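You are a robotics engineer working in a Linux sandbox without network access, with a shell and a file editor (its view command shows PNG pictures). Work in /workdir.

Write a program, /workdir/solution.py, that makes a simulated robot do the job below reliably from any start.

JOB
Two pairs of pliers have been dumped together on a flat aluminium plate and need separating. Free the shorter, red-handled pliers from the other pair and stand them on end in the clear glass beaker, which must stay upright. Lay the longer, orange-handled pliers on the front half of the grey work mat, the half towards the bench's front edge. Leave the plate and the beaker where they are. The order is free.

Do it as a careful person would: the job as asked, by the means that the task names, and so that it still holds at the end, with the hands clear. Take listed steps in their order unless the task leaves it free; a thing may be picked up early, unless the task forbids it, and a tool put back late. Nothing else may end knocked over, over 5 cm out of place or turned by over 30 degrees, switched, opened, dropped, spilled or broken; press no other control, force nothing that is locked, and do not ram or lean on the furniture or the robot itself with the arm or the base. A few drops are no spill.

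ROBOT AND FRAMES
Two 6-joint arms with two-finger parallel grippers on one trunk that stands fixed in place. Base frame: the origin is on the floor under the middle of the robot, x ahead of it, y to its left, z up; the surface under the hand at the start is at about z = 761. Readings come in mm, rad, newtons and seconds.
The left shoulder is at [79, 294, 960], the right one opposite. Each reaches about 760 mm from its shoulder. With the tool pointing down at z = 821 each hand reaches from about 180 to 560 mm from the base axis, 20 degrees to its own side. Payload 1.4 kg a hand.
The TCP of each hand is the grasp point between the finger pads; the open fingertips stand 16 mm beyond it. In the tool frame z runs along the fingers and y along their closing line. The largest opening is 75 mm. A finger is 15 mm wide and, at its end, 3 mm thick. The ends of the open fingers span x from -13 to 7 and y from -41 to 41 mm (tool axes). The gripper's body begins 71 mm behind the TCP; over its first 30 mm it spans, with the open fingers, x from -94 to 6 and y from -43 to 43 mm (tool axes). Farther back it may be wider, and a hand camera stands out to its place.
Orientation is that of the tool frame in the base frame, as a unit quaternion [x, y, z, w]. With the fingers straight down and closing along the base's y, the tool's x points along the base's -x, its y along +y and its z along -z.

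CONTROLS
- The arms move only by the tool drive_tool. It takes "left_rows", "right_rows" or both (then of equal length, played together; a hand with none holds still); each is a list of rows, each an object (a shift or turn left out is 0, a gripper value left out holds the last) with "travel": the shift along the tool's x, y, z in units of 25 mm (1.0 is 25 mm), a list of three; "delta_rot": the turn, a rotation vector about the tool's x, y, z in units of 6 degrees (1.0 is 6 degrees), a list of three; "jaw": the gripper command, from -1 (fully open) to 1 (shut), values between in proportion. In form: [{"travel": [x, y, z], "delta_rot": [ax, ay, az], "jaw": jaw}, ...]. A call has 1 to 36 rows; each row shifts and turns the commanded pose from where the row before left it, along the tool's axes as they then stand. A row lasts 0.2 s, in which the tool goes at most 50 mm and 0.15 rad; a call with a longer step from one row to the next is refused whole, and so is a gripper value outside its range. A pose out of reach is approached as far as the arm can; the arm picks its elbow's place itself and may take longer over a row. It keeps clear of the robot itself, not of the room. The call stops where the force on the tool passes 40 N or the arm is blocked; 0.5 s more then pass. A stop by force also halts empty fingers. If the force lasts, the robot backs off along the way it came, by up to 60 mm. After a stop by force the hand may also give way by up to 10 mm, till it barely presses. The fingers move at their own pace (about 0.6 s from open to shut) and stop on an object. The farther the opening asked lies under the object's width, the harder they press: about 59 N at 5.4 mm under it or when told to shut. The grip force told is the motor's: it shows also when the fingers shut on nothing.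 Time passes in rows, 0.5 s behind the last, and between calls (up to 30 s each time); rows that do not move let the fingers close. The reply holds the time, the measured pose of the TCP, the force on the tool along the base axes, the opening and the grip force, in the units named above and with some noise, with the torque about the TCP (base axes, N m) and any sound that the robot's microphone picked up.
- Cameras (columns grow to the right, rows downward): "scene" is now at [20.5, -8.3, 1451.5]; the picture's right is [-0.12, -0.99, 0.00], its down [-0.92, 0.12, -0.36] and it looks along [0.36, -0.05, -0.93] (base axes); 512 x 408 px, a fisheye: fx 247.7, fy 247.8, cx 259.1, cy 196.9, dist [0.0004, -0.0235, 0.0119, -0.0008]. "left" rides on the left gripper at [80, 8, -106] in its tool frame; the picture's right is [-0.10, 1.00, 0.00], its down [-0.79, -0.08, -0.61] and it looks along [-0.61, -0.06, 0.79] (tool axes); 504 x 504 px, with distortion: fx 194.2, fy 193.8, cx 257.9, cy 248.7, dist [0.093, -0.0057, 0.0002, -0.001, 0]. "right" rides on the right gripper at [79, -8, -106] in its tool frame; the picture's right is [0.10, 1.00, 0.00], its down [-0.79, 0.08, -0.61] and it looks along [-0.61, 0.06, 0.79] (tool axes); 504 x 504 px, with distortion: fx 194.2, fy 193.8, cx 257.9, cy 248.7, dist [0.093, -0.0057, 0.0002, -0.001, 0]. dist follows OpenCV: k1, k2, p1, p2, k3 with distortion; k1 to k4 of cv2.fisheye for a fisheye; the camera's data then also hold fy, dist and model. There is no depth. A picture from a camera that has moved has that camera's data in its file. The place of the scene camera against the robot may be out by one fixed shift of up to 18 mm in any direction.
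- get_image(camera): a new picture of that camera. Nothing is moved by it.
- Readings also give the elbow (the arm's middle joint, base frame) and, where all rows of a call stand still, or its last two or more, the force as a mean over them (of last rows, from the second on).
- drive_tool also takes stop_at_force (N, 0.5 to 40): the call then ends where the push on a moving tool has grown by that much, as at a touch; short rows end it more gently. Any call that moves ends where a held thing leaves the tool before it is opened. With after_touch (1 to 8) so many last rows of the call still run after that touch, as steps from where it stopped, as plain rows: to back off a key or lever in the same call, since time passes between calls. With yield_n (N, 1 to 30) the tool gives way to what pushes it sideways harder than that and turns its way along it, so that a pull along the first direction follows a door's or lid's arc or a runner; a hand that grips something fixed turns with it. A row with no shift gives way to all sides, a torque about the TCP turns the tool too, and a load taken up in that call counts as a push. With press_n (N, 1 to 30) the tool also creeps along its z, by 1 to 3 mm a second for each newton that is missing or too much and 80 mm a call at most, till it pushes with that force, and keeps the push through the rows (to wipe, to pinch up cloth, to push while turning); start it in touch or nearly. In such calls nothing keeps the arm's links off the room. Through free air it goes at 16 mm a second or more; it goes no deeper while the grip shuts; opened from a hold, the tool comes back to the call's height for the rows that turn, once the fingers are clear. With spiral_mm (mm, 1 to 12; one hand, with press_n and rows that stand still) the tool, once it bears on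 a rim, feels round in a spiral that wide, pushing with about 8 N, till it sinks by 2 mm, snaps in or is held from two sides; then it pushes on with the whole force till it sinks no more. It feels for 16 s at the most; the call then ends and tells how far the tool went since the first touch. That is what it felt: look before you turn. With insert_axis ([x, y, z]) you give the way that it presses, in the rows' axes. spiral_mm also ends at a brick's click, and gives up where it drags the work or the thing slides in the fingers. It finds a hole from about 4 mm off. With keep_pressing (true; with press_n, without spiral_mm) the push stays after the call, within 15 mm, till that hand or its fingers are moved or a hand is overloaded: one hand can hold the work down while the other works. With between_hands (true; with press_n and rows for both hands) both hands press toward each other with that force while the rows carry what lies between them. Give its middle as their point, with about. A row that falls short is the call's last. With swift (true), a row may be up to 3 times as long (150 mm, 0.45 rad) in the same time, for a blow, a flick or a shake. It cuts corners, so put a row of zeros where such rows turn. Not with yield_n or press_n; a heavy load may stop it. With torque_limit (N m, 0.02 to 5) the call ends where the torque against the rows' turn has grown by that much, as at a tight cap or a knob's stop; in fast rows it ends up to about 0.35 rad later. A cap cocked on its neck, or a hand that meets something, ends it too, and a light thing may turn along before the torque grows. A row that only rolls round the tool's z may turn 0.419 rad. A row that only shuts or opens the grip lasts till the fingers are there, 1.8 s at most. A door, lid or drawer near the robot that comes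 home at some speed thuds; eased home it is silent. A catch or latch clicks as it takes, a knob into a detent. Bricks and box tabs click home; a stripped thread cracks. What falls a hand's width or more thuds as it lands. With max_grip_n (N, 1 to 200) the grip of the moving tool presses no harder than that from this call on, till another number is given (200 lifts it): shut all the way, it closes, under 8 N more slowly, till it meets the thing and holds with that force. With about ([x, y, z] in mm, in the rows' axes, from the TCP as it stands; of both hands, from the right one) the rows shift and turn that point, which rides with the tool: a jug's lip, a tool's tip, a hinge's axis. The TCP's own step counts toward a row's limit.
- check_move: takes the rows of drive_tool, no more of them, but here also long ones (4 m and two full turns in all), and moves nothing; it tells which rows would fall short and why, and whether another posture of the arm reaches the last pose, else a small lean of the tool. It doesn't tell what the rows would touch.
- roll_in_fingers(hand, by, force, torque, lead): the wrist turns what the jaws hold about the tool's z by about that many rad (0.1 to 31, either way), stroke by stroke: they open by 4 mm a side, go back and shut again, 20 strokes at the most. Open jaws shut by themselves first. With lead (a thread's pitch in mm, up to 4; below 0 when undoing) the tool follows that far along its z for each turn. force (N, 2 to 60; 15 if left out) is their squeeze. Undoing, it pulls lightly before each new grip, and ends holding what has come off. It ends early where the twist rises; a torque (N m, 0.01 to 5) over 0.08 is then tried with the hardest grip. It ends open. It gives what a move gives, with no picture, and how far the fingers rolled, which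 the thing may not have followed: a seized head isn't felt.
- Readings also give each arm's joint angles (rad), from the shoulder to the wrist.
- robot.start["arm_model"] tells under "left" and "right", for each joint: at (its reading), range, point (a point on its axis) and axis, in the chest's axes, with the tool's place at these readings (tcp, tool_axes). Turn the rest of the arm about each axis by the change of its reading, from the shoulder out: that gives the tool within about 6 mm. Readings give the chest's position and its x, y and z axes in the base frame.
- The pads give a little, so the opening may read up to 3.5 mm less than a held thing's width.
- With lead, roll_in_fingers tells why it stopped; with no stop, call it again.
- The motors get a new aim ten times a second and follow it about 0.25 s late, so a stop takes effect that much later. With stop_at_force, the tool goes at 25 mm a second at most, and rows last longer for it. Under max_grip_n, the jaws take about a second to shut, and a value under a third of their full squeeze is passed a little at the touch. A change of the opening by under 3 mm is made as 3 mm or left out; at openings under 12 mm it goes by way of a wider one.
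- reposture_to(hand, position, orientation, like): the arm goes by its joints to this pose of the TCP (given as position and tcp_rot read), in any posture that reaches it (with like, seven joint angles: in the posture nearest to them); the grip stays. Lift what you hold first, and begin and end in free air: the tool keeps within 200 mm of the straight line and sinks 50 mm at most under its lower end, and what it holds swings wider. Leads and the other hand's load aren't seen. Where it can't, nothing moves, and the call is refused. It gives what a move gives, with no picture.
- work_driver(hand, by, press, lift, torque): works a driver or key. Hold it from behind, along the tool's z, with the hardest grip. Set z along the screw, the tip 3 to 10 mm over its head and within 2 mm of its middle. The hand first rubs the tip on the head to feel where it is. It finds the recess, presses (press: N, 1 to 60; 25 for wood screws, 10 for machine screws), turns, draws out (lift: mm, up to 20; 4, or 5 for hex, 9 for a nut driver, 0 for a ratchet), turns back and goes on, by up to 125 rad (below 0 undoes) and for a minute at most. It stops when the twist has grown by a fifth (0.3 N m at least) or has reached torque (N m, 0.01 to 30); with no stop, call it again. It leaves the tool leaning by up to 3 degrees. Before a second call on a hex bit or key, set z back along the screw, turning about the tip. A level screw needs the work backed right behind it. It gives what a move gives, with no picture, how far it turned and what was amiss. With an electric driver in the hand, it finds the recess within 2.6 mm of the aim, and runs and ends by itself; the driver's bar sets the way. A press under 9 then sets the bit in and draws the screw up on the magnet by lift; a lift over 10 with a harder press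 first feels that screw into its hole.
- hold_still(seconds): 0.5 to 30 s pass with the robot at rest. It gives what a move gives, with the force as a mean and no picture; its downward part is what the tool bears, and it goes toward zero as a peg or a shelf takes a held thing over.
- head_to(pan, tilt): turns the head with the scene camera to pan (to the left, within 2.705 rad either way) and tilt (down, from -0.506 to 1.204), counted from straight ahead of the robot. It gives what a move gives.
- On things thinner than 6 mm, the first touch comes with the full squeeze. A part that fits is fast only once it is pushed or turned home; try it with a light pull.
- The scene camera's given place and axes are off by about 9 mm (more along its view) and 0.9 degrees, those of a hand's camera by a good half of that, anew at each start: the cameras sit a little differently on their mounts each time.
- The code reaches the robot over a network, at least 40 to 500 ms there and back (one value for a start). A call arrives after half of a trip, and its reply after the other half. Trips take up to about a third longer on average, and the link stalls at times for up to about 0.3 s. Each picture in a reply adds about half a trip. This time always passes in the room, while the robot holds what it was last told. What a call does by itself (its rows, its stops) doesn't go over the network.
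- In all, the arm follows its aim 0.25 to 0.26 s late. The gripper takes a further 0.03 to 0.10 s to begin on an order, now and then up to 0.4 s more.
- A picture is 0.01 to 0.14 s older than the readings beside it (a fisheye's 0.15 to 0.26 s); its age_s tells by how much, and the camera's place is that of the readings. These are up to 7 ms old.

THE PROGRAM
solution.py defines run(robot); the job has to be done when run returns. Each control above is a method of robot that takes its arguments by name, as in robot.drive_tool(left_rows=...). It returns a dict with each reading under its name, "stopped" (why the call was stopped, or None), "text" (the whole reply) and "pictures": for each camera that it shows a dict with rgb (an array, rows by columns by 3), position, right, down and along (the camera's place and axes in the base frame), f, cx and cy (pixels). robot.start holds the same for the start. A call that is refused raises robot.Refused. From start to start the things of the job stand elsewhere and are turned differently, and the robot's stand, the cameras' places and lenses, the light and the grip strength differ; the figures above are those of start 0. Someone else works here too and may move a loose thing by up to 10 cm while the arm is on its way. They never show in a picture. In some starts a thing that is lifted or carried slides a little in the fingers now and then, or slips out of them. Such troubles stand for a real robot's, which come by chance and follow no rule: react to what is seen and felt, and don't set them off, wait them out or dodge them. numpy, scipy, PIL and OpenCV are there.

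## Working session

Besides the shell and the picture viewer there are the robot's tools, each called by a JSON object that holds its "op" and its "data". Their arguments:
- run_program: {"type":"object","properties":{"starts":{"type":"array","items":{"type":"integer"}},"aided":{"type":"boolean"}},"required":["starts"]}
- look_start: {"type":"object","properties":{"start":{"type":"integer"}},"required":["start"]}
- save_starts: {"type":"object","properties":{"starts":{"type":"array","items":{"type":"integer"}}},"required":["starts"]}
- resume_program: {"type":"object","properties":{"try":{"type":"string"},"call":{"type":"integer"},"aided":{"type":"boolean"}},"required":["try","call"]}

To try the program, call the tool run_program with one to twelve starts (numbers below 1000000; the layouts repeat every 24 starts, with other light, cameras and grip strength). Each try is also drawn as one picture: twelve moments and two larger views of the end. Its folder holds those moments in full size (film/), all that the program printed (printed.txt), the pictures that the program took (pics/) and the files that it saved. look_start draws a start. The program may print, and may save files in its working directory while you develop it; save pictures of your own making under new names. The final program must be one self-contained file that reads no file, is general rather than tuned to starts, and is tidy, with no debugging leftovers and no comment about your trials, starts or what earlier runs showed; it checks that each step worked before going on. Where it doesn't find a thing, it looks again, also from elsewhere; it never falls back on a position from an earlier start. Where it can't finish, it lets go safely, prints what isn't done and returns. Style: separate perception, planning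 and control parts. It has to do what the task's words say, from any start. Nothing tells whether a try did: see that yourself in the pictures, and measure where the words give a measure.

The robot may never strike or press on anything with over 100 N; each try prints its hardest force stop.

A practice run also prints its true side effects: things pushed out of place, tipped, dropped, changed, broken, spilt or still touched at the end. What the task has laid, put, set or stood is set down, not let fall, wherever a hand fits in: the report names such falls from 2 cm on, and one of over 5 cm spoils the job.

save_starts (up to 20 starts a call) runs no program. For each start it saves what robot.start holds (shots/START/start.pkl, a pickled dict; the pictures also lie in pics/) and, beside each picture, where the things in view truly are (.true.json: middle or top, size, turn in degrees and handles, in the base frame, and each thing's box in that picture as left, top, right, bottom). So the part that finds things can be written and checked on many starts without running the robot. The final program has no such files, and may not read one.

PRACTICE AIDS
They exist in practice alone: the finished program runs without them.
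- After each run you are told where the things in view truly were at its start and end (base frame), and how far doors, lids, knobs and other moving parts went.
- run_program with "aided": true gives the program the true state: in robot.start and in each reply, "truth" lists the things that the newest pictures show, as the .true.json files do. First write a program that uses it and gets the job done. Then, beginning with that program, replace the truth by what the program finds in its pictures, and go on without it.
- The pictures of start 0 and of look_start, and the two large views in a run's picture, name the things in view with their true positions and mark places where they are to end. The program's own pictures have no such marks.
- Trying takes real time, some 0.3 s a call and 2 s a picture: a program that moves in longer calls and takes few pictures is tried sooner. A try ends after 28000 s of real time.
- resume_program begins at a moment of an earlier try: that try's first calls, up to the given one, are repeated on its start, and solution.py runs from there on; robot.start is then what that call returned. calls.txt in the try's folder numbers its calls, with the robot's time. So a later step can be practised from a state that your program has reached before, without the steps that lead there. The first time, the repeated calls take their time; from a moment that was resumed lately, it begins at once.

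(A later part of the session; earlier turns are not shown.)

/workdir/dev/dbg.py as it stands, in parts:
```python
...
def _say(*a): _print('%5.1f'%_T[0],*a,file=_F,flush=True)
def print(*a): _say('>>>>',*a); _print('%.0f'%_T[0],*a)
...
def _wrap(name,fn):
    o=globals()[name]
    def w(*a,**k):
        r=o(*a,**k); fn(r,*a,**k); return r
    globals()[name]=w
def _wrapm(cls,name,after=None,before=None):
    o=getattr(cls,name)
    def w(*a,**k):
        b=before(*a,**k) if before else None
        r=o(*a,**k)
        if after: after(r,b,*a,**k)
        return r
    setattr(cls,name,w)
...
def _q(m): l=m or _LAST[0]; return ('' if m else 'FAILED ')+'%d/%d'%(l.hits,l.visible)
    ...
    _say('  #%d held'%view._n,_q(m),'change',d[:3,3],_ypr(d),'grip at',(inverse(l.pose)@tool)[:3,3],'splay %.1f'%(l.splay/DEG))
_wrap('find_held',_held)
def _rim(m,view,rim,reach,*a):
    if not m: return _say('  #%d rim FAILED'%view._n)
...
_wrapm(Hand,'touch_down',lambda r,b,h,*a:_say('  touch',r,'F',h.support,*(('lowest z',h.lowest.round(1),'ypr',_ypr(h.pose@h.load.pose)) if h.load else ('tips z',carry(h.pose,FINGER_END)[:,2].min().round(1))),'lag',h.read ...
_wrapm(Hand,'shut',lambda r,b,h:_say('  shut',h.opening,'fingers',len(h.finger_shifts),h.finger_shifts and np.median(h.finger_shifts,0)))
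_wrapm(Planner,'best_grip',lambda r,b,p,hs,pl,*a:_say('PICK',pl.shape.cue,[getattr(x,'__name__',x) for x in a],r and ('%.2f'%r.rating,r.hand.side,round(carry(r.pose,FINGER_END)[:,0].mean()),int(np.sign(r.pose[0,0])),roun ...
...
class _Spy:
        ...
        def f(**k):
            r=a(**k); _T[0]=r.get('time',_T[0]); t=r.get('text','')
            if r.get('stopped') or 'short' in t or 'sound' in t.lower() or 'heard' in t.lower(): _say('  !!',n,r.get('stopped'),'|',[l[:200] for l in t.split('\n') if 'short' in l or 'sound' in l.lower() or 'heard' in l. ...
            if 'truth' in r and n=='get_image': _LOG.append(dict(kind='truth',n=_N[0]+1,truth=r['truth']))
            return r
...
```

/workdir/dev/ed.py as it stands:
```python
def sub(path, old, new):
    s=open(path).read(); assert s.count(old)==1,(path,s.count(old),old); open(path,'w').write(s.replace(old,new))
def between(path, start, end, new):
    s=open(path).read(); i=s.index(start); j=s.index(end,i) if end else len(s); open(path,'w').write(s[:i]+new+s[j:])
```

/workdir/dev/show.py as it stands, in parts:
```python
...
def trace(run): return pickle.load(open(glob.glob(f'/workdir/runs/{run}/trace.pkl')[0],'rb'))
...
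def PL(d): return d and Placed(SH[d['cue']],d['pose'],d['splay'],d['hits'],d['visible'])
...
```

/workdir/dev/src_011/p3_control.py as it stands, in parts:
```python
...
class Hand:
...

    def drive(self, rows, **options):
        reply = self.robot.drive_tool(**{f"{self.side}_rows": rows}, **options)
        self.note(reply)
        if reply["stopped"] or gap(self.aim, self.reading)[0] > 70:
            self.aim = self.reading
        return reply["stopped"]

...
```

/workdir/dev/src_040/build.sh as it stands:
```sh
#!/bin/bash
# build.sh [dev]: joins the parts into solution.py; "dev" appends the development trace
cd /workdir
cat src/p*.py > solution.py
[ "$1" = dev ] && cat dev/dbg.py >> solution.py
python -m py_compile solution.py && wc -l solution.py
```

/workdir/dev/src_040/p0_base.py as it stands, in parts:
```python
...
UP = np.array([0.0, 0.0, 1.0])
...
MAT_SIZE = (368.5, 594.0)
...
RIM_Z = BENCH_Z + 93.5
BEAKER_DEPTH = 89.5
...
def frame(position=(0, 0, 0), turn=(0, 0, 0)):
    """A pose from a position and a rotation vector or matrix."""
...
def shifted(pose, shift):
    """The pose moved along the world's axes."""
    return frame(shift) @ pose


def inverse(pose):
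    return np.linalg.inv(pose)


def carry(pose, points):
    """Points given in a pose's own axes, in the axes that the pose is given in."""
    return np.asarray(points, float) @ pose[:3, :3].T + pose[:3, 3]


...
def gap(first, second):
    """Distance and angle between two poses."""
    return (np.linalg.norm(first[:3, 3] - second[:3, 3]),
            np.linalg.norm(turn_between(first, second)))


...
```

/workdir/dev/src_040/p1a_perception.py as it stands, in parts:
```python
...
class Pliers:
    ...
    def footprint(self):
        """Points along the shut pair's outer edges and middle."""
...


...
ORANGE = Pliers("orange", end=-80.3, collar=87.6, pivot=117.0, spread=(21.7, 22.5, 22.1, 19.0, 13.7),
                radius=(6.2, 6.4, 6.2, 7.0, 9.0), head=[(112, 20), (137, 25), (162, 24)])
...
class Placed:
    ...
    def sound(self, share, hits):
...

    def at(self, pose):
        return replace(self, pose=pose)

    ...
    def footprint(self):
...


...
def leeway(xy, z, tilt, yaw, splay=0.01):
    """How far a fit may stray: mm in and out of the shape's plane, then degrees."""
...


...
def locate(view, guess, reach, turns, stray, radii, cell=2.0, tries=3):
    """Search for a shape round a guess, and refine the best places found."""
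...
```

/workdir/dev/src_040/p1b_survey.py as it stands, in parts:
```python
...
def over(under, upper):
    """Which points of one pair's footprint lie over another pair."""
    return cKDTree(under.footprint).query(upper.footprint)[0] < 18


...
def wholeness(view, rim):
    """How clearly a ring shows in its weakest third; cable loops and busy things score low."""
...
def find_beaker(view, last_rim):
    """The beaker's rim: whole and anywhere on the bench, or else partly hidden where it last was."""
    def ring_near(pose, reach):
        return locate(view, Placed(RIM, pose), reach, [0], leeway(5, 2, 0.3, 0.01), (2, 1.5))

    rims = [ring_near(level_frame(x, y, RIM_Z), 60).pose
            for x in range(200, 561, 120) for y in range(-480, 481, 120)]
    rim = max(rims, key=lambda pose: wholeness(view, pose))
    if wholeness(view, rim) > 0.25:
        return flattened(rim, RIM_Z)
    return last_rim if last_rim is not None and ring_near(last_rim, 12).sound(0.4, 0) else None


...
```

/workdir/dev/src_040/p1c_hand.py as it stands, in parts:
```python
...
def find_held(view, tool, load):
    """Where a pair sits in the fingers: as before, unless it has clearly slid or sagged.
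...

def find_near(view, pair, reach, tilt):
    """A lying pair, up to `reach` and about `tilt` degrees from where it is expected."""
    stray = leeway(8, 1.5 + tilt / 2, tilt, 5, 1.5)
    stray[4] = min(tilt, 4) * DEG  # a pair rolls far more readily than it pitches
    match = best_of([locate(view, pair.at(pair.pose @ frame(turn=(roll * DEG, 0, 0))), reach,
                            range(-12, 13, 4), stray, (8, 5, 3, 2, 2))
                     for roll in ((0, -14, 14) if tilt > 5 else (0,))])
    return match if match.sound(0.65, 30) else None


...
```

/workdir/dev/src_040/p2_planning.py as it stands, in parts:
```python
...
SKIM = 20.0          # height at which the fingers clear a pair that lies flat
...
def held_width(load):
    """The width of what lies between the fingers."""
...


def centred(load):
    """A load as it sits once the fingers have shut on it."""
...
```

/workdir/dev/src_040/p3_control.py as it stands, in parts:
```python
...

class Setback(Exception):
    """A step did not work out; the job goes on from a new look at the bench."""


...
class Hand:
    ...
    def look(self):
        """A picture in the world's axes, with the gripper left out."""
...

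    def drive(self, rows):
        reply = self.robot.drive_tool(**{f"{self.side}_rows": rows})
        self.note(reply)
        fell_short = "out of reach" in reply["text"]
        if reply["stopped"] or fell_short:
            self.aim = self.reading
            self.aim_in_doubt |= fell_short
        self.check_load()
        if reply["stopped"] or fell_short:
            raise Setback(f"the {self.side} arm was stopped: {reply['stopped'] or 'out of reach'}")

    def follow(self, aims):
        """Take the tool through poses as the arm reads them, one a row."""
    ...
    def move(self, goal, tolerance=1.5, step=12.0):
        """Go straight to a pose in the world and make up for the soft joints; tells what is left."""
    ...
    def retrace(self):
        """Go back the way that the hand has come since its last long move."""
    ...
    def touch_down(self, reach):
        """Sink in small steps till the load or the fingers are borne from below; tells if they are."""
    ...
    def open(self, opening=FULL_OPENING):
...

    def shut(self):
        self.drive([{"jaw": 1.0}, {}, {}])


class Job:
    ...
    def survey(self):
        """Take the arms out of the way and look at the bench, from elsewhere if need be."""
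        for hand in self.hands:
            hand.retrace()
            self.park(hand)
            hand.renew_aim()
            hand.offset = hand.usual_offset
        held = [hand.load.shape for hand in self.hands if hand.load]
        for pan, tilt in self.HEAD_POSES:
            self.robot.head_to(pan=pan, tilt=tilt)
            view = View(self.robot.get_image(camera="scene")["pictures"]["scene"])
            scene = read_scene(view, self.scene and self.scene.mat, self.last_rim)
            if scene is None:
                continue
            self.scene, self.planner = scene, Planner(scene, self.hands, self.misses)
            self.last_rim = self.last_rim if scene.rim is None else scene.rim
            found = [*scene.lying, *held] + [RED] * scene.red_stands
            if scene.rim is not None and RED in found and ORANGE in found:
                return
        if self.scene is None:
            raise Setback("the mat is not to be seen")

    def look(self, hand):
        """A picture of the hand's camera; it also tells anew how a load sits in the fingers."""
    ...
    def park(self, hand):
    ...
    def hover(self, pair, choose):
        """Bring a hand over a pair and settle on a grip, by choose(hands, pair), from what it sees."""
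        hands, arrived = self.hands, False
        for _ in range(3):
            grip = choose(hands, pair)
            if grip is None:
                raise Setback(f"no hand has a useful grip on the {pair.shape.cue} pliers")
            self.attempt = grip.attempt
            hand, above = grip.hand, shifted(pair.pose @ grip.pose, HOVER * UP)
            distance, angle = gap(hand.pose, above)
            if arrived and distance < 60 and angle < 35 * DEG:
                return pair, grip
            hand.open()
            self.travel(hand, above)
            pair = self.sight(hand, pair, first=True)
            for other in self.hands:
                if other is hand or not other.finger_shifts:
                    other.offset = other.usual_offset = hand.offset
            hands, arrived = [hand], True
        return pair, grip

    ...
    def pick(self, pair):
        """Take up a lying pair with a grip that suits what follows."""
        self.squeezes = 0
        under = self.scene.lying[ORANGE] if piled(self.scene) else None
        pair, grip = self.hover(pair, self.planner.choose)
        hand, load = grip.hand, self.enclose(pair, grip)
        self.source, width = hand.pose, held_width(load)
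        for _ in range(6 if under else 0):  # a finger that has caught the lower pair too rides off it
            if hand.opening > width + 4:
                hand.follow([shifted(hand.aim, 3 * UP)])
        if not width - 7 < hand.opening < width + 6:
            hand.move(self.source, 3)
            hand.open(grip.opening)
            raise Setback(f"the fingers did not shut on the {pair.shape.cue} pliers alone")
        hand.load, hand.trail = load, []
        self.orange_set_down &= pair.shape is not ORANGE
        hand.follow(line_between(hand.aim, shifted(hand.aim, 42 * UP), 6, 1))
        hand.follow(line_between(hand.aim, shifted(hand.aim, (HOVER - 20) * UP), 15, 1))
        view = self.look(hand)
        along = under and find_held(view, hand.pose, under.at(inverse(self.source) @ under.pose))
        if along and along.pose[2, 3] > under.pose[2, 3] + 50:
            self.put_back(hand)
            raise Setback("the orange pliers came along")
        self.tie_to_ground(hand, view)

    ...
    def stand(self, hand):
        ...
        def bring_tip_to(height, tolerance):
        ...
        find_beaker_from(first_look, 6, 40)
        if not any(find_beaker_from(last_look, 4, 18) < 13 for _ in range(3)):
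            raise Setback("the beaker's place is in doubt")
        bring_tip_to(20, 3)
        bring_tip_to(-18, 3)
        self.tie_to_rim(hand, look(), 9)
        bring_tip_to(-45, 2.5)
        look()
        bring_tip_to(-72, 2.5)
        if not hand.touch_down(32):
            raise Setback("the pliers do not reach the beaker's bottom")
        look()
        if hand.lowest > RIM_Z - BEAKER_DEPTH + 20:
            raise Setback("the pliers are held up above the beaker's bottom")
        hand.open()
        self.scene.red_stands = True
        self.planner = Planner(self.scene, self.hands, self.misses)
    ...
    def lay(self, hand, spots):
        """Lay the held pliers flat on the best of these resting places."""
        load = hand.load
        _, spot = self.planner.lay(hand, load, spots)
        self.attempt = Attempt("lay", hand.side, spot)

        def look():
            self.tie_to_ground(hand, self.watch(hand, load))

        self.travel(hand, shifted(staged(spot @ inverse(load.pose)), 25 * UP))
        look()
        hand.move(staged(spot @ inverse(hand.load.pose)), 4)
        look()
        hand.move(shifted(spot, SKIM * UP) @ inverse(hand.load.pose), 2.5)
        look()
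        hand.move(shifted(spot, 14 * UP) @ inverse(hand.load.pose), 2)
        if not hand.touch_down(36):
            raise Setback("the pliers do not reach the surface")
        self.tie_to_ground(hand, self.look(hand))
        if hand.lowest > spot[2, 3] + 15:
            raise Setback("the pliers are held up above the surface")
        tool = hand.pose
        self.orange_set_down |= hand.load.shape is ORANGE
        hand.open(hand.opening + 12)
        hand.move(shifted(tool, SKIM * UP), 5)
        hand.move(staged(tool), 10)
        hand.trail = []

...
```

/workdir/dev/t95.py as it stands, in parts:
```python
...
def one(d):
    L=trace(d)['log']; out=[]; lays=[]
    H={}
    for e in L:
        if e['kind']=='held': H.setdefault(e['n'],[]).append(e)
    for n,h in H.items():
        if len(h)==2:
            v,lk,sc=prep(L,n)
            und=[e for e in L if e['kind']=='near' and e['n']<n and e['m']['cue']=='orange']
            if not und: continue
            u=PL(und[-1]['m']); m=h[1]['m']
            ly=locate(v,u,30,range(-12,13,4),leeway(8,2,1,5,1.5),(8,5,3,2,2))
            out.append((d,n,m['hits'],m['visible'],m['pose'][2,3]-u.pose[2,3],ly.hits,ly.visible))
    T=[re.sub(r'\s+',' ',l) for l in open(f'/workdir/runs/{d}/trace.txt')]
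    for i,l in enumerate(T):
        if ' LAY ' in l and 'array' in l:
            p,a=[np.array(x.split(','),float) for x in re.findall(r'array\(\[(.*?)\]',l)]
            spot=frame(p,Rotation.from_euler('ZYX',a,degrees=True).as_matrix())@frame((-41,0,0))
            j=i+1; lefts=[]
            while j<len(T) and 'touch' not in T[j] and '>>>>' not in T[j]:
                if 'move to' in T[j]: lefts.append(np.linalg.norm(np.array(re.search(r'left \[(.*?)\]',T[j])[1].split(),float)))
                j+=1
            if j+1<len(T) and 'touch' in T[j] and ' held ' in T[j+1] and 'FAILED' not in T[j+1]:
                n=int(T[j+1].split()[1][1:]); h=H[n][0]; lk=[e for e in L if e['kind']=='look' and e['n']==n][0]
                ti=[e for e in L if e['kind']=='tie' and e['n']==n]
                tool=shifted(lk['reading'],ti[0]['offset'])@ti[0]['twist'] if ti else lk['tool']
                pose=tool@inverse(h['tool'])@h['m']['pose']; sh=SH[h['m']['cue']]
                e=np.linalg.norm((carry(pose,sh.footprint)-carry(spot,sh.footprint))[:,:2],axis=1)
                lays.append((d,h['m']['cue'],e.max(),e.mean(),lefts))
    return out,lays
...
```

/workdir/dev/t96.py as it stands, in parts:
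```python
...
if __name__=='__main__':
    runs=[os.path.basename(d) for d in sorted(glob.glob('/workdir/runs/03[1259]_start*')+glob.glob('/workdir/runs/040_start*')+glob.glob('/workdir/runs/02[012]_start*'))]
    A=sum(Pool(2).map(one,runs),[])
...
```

```bash
cd /workdir/dev; cat > t99.py <<'E'
from show import *
import re,os
rows=[]
for d in [os.path.basename(d) for d in sorted(glob.glob('/workdir/runs/03[1259]_start*')+glob.glob('/workdir/runs/040_start*')+glob.glob('/workdir/runs/02[012]_start*'))]:
    L=trace(d)['log']; H={}
    for e in L:
        if e['kind']=='held': H.setdefault(e['n'],[]).append(e)
    T=[re.sub(r'\s+',' ',l) for l in open(f'/workdir/runs/{d}/trace.txt')]
    for i,l in enumerate(T):
        if ' LAY ' in l and 'array' in l:
            p,a=[np.array(x.split(','),float) for x in re.findall(r'array\(\[(.*?)\]',l)]
            spot=frame(p,Rotation.from_euler('ZYX',a,degrees=True).as_matrix())@frame((-41,0,0))
            j=i+1
            while j<len(T) and 'touch' not in T[j] and '>>>>' not in T[j]: j+=1
            if j+1<len(T) and 'touch' in T[j] and ' held ' in T[j+1] and 'FAILED' not in T[j+1]:
                n=int(T[j+1].split()[1][1:]); h=H[n][0]; lk=[e for e in L if e['kind']=='look' and e['n']==n][0]
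                if h['m']['cue']!='orange': continue
                ti=[e for e in L if e['kind']=='tie' and e['n']==n]
                tool=shifted(lk['reading'],ti[0]['offset'])@ti[0]['twist'] if ti else lk['tool']
                pose=tool@inverse(h['tool'])@h['m']['pose']
                S=[e for e in L if e['kind']=='scene' and e['n']==n+1]
                if not S: continue
                sc=S[0]['scene']; f=[x for x in sc['lying'] if x['cue']=='orange']
                if not f: continue
                P=np.array([[-80,0,0],[160,0,0.]]); f=PL(f[0])
                e1=(carry(pose,P)-carry(spot,P))[:,:2]; e2=(carry(f.pose,P)-carry(spot,P))[:,:2]
                x=carry(inverse(sc['mat']),f.footprint)[:,0].min()+MAT_SIZE[0]/2; xp=carry(inverse(sc['mat'])@spot,ORANGE.footprint)[:,0].min()+MAT_SIZE[0]/2
                rows.append((d[:3]+d[9:],e1,e2,a[2],x,xp))
n1=np.array([np.linalg.norm(r[1],axis=1).max() for r in rows]); n2=np.array([np.linalg.norm(r[2],axis=1).max() for r in rows])
print(len(rows),np.percentile(n2,[50,75,90,95,100]),'front margin',np.percentile([r[4] for r in rows],[0,5,25,50]),'planned',np.percentile([r[5] for r in rows],[0,5,25,50]))
print('mean err',np.mean([r[2] for r in rows],0).ravel(),'sd',np.std([r[2] for r in rows],0).ravel())
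for r,a,b in zip(rows,n1,n2):
    if a>9 or b>13 or r[4]<3: print(r[0],'touch',r[1].round().ravel(),'scene',r[2].round().ravel(),'roll',r[3],'margin %.0f (%.0f)'%r[4:6])
E
python3 t99.py
```

```text
91 [ 9.1 11.2 14.2 15.3 32.9] front margin [ 4.7  8.  11.3 14.9] planned [ 5.7  6.5  8.8 10.9]
mean err [5.8 1.1 6.6 1.2] sd [3.8 5.2 4.4 5. ]
02017 touch [13. 11. -3.  8.] scene [21. 25.  3. 23.] roll -15.0 margin 15 (13)
02132 touch [5. 0. 7. 1.] scene [ 6. -2. 16. -0.] roll 15.0 margin 14 (9)
03148 touch [ 3. 10. -2.  9.] scene [ 9. 13. -3. 12.] roll -15.0 margin 9 (12)
03154 touch [17.  8. -4. -2.] scene [9. 2. 7. 2.] roll -15.0 margin 17 (11)
03155 touch [7. 2. 6. 2.] scene [  8. -10.   9. -10.] roll -15.0 margin 18 (11)
03158 touch [13. -7. -5. -1.] scene [ 4. -3.  8. -3.] roll 15.0 margin 17 (10)
03260 touch [4. 2. 6. 2.] scene [ 7.  1. 14.  1.] roll 15.0 margin 21 (11)
03265 touch [10.  4.  2.  3.] scene [18.  6.  4.  5.] roll -15.0 margin 15 (11)
03267 touch [ 8. 12. -6.  0.] scene [5. 4. 3. 4.] roll -15.0 margin 14 (11)
03534 touch [ 5. -5.  8. -5.] scene [11. -2. 14. -2.] roll -15.0 margin 23 (11)
03955 touch [8. 4. 4. 3.] scene [ 10. -11.  10. -11.] roll -15.0 margin 20 (11)
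03973 touch [ 6. -5.  6. -5.] scene [ 8. -4. 14. -4.] roll 15.0 margin 18 (11)
03975 touch [ 9. -0.  8. -0.] scene [15.  3. 13.  3.] roll -15.0 margin 24 (12)
04086 touch [-2. -6. 17. -6.] scene [ 5. -4. 23. -3.] roll 15.0 margin 19 (11)
04092 touch [ 6. -1.  8. -0.] scene [ 6.  1. 14.  2.] roll 15.0 margin 15 (10)
```

```bash
cd /workdir; python3 - <<'E'
exec(open('dev/ed.py').read())
S='src/p1b_survey.py'; H='src/p1c_hand.py'; C='src/p3_control.py'
sub(S,"return cKDTree(under.footprint).query(upper.footprint)[0] < 18","return cKDTree(under.footprint[:, :2]).query(upper.footprint[:, :2])[0] < 16")
sub(S,'''    """The beaker's rim: whole and anywhere on the bench, or else partly hidden where it last was."""''',
'''    """The beaker's rim: whole, and the clearer the farther it has moved, or else partly hidden in its last place."""''')
sub(S,'''    if wholeness(view, rim) > 0.25:
''','''    far_off = last_rim is not None and gap(rim, last_rim)[0] > 120
    if wholeness(view, rim) > (0.45 if far_off else 0.25):
''')
sub(H,'''def find_near(''','''def shows_behind(view, tool, load):
    """Whether a second pair, mostly hidden by the first, also sits in the fingers."""
    match = locate(view, load.at(tool @ load.pose), 8, (-4, 0, 4), leeway(4, 2, 3, 3), (6, 4, 2, 2))
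    return match.sound(0.62, 10)


def find_near(''')
sub(C,'''    def drive(self, rows):
        reply = self.robot.drive_tool(**{f"{self.side}_rows": rows})''','''    def drive(self, rows, **options):
        reply = self.robot.drive_tool(**{f"{self.side}_rows": rows}, **options)''')
sub(C,'''    def shut(self):
        self.drive([{"jaw": 1.0}, {}, {}])''','''    def shut(self, force=FULL_SQUEEZE):
        self.drive([{"jaw": 1.0}, {}, {}], max_grip_n=force)''')
sub(C,'''class Setback(Exception):''','''FULL_SQUEEZE = 200   # lifts the gripper's limit
LIGHT_SQUEEZE = 18   # newtons; enough for a pair that hangs head down


class Setback(Exception):''')
sub(C,'''            hand.retrace()
            self.park(hand)''','''            hand.retrace()
            if hand.load is not None:
                hand.shut()
            self.park(hand)''')
sub(C,'''        self.source, width = hand.pose, held_width(load)
        for _ in range(6 if under else 0):  # a finger that has caught the lower pair too rides off it
            if hand.opening > width + 4:
                hand.follow([shifted(hand.aim, 3 * UP)])
        if not width - 7 < hand.opening < width + 6:''','''        self.source, widest = hand.pose, held_width(load) + 3.5
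        for _ in range(6 if under else 0):  # a finger that has caught the lower pair too rides off it
            if hand.opening > widest:
                hand.follow([shifted(hand.aim, 3 * UP)])
        if not widest - 10 < hand.opening <= widest:''')
sub(C,'''        along = under and find_held(view, hand.pose, under.at(inverse(self.source) @ under.pose))
        if along and along.pose[2, 3] > under.pose[2, 3] + 50:
''','''        if under and shows_behind(view, hand.pose, centred(under.at(inverse(self.source) @ under.pose))):
''')
between(C,'''        bring_tip_to(-72, 2.5)''','''        hand.open()
        self.scene.red_stands''','''        hand.shut(LIGHT_SQUEEZE)  # a pair that twists out of a hard grip would be flung against the glass
        try:
            bring_tip_to(-72, 2.5)
            borne = hand.touch_down(32)
            look()
            if not borne or hand.lowest > RIM_Z - BEAKER_DEPTH + 20:
                raise Setback("the pliers do not rest on the beaker's bottom")
        except Setback:
            if hand.opening > held_width(load) / 2:  # else they have slipped in, as the next look must confirm
                raise
''')
sub(C,'''        hand.move(shifted(spot, SKIM * UP) @ inverse(hand.load.pose), 2.5)
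''','''        if hand.move(shifted(spot, SKIM * UP) @ inverse(hand.load.pose), 2.5) > 6:
            raise Setback("the hand is held up on its way")
''')
D='dev/dbg.py'
sub(D,"_wrapm(Hand,'shut',lambda r,b,h:_say('  shut',","_wrapm(Hand,'shut',lambda r,b,h,*a:_say('  shut' if h.load is None else '  squeeze',")
sub(D,"_wrap('find_held',_held)","_wrap('find_held',_held)\n_wrap('shows_behind',lambda r,v,*a:_say('  #%d behind'%v._n,r,_q(_LAST[0])))")
E
src/build.sh dev
cd dev; cat > t100.py <<'E'
from show import *
o=[]
for f in sorted(glob.glob('/workdir/runs/0[2-4]*_start*/trace.pkl')):
    run=f.split('/')[-2]
    if run[:3] not in('021','022','031','032','035','039','040'): continue
    L=trace(run)['log']
    for e in L:
        if e['kind']=='scene' and e['scene'] and len(e['scene']['lying'])==2:
            u,r=[PL(x) for x in e['scene']['lying']]
            d2=cKDTree(u.footprint[:,:2]).query(r.footprint[:,:2])[0][1::3].min(); d3=cKDTree(u.footprint).query(r.footprint)[0][1::3].min()
            if d2<40: o.append((round(d2,1),round(d3,1),run[:3]+run[9:],e['n']))
print(len(o),[x for x in sorted(o) if x[0]>7])
E
python3 t100.py
```

```text
1869 solution.py
123 [(np.float64(7.1), np.float64(13.2), '03524', 3), (np.float64(7.1), np.float64(13.2), '03981', 3), (np.float64(7.1), np.float64(13.2), '04093', 3), (np.float64(7.1), np.float64(13.3), '03972', 3), (np.float64(7.1), np.float64(13.3), '03979', 3), (np.float64(7.1), np.float64(13.8), '03976', 3), (np.float64(7.1), np.float64(13.8), '04087', 3), (np.float64(7.2), np.float64(13.7), '02131', 3), (np.float64(7.2), np.float64(13.8), '04092', 3), (np.float64(7.3), np.float64(13.4), '03534', 3), (np.float64(7.3), np.float64(13.4), '04083', 3), (np.float64(7.3), np.float64(13.8), '03515', 3), (np.float64(7.3), np.float64(13.9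), '03544', 3), (np.float64(7.4), np.float64(13.5), '03955', 3), (np.float64(7.4), np.float64(13.6), '03555', 3), (np.float64(7.4), np.float64(13.7), '03157', 3), (np.float64(7.4), np.float64(13.7), '04082', 3), (np.float64(7.4), np.float64(13.7), '04088', 3), (np.float64(7.4), np.float64(13.8), '03980', 3), (np.float64(7.4), np.float64(14.1), '02240', 3), (np.float64(7.4), np.float64(14.1), '03159', 3), (np.float64(7.5), np.float64(13.5), '03155', 3), (np.float64(7.5), np.float64(13.5), '03530', 3), (np.float64(7.5), np.float64(13.5), '04085', 3), (np.float64(7.5), np.float64(13.7), '03531', 3), (np.float64(7.5), np.float64(13.8), '03535', 3), (np.float64(7.5), np.float64(13.9), '02124', 3), (np.float64(7.5), np.float64(13.9), '03563', 3), (np.float64(7.5), np.float64(13.9), '03569', 3), (np.float64(7.5), np.float64(14.0), '02126', 3), (np.float64(7.5), np.float64(14.2), '03263', 3), (np.float64(7.6), np.float64(13.8), '03268', 3), (np.float64(7.6), np.float64(13.8), '03975', 3), (np.float64(7.6), np.float64(13.9), '03977', 3), (np.float64(7.6), np.float64(14.0), '02247', 3), (np.float64(7.7), np.float64(13.5), '03974', 3), (np.float64(7.7), np.float64(13.8), '02130', 3), (np.float64(7.7), np.float64(14.0), '03513', 3), (np.float64(7.7), np.float64(14.1), '02134', 3), (np.float64(7.7), np.float64(14.1), '03973', 3), (np.float64(7.7), np.float64(14.2), '02125', 3), (np.float64(7.7), np.float64(14.4), '02244', 3), (np.float64(7.8), np.float64(14.1), '02242', 3), (np.float64(7.8), np.float64(14.3), '02127', 3), (np.float64(7.9), np.float64(13.6), '04090', 3), (np.float64(7.9), np.float64(13.9), '02243', 3), (np.float64(7.9), np.float64(14.1), '02135', 3), (np.float64(7.9), np.float64(14.2), '02237', 3), (np.float64(7.9), np.float64(14.3), '03154', 3), (np.float64(7.9), np.float64(14.4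), '02245', 3), (np.float64(8.0), np.float64(13.8), '02129', 3), (np.float64(8.0), np.float64(13.9), '03978', 3), (np.float64(8.0), np.float64(14.1), '03262', 3), (np.float64(8.0), np.float64(14.2), '03156', 3), (np.float64(8.0), np.float64(14.2), '03261', 3), (np.float64(8.0), np.float64(14.3), '02239', 3), (np.float64(8.0), np.float64(14.5), '03267', 3), (np.float64(8.1), np.float64(14.1), '03560', 3), (np.float64(8.1), np.float64(14.2), '03158', 3), (np.float64(8.1), np.float64(14.3), '02238', 3), (np.float64(8.1), np.float64(14.3), '03152', 3), (np.float64(8.1), np.float64(14.3), '03269', 3), (np.float64(8.1), np.float64(14.9), '03530', 15), (np.float64(8.2), np.float64(14.2), '02133', 3), (np.float64(8.2), np.float64(14.2), '03150', 3), (np.float64(8.2), np.float64(14.3), '03151', 3), (np.float64(8.2), np.float64(14.3), '03270', 3), (np.float64(8.2), np.float64(14.4), '02128', 3), (np.float64(8.2), np.float64(14.4), '03153', 3), (np.float64(8.3), np.float64(14.4), '03260', 3), (np.float64(8.4), np.float64(14.2), '03266', 3), (np.float64(8.4), np.float64(14.4), '03149', 3), (np.float64(8.5), np.float64(14.3), '03264', 3), (np.float64(8.5), np.float64(14.5), '02132', 3), (np.float64(8.7), np.float64(14.7), '03271', 3), (np.float64(8.8), np.float64(14.4), '03265', 3), (np.float64(9.1), np.float64(14.6), '02246', 3), (np.float64(9.1), np.float64(14.9), '02241', 3), (np.float64(9.1), np.float64(15.1), '02236', 3), (np.float64(9.1), np.float64(15.6), '03269', 8), (np.float64(9.9), np.float64(14.6), '03263', 8), (np.float64(11.4), np.float64(11.4), '03530', 48), (np.float64(11.5), np.float64(11.6), '03530', 54), (np.float64(12.6), np.float64(12.7), '03530', 42), (np.float64(14.0), np.float64(14.0), '03530', 36), (np.float64(19.2), np.float64(19.5), '03269', 19), (np.float64(29.6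), np.float64(29.6), '02131', 20), (np.float64(31.6), np.float64(31.9), '03155', 28), (np.float64(33.1), np.float64(33.4), '03530', 86), (np.float64(35.5), np.float64(35.9), '03555', 38)]
```

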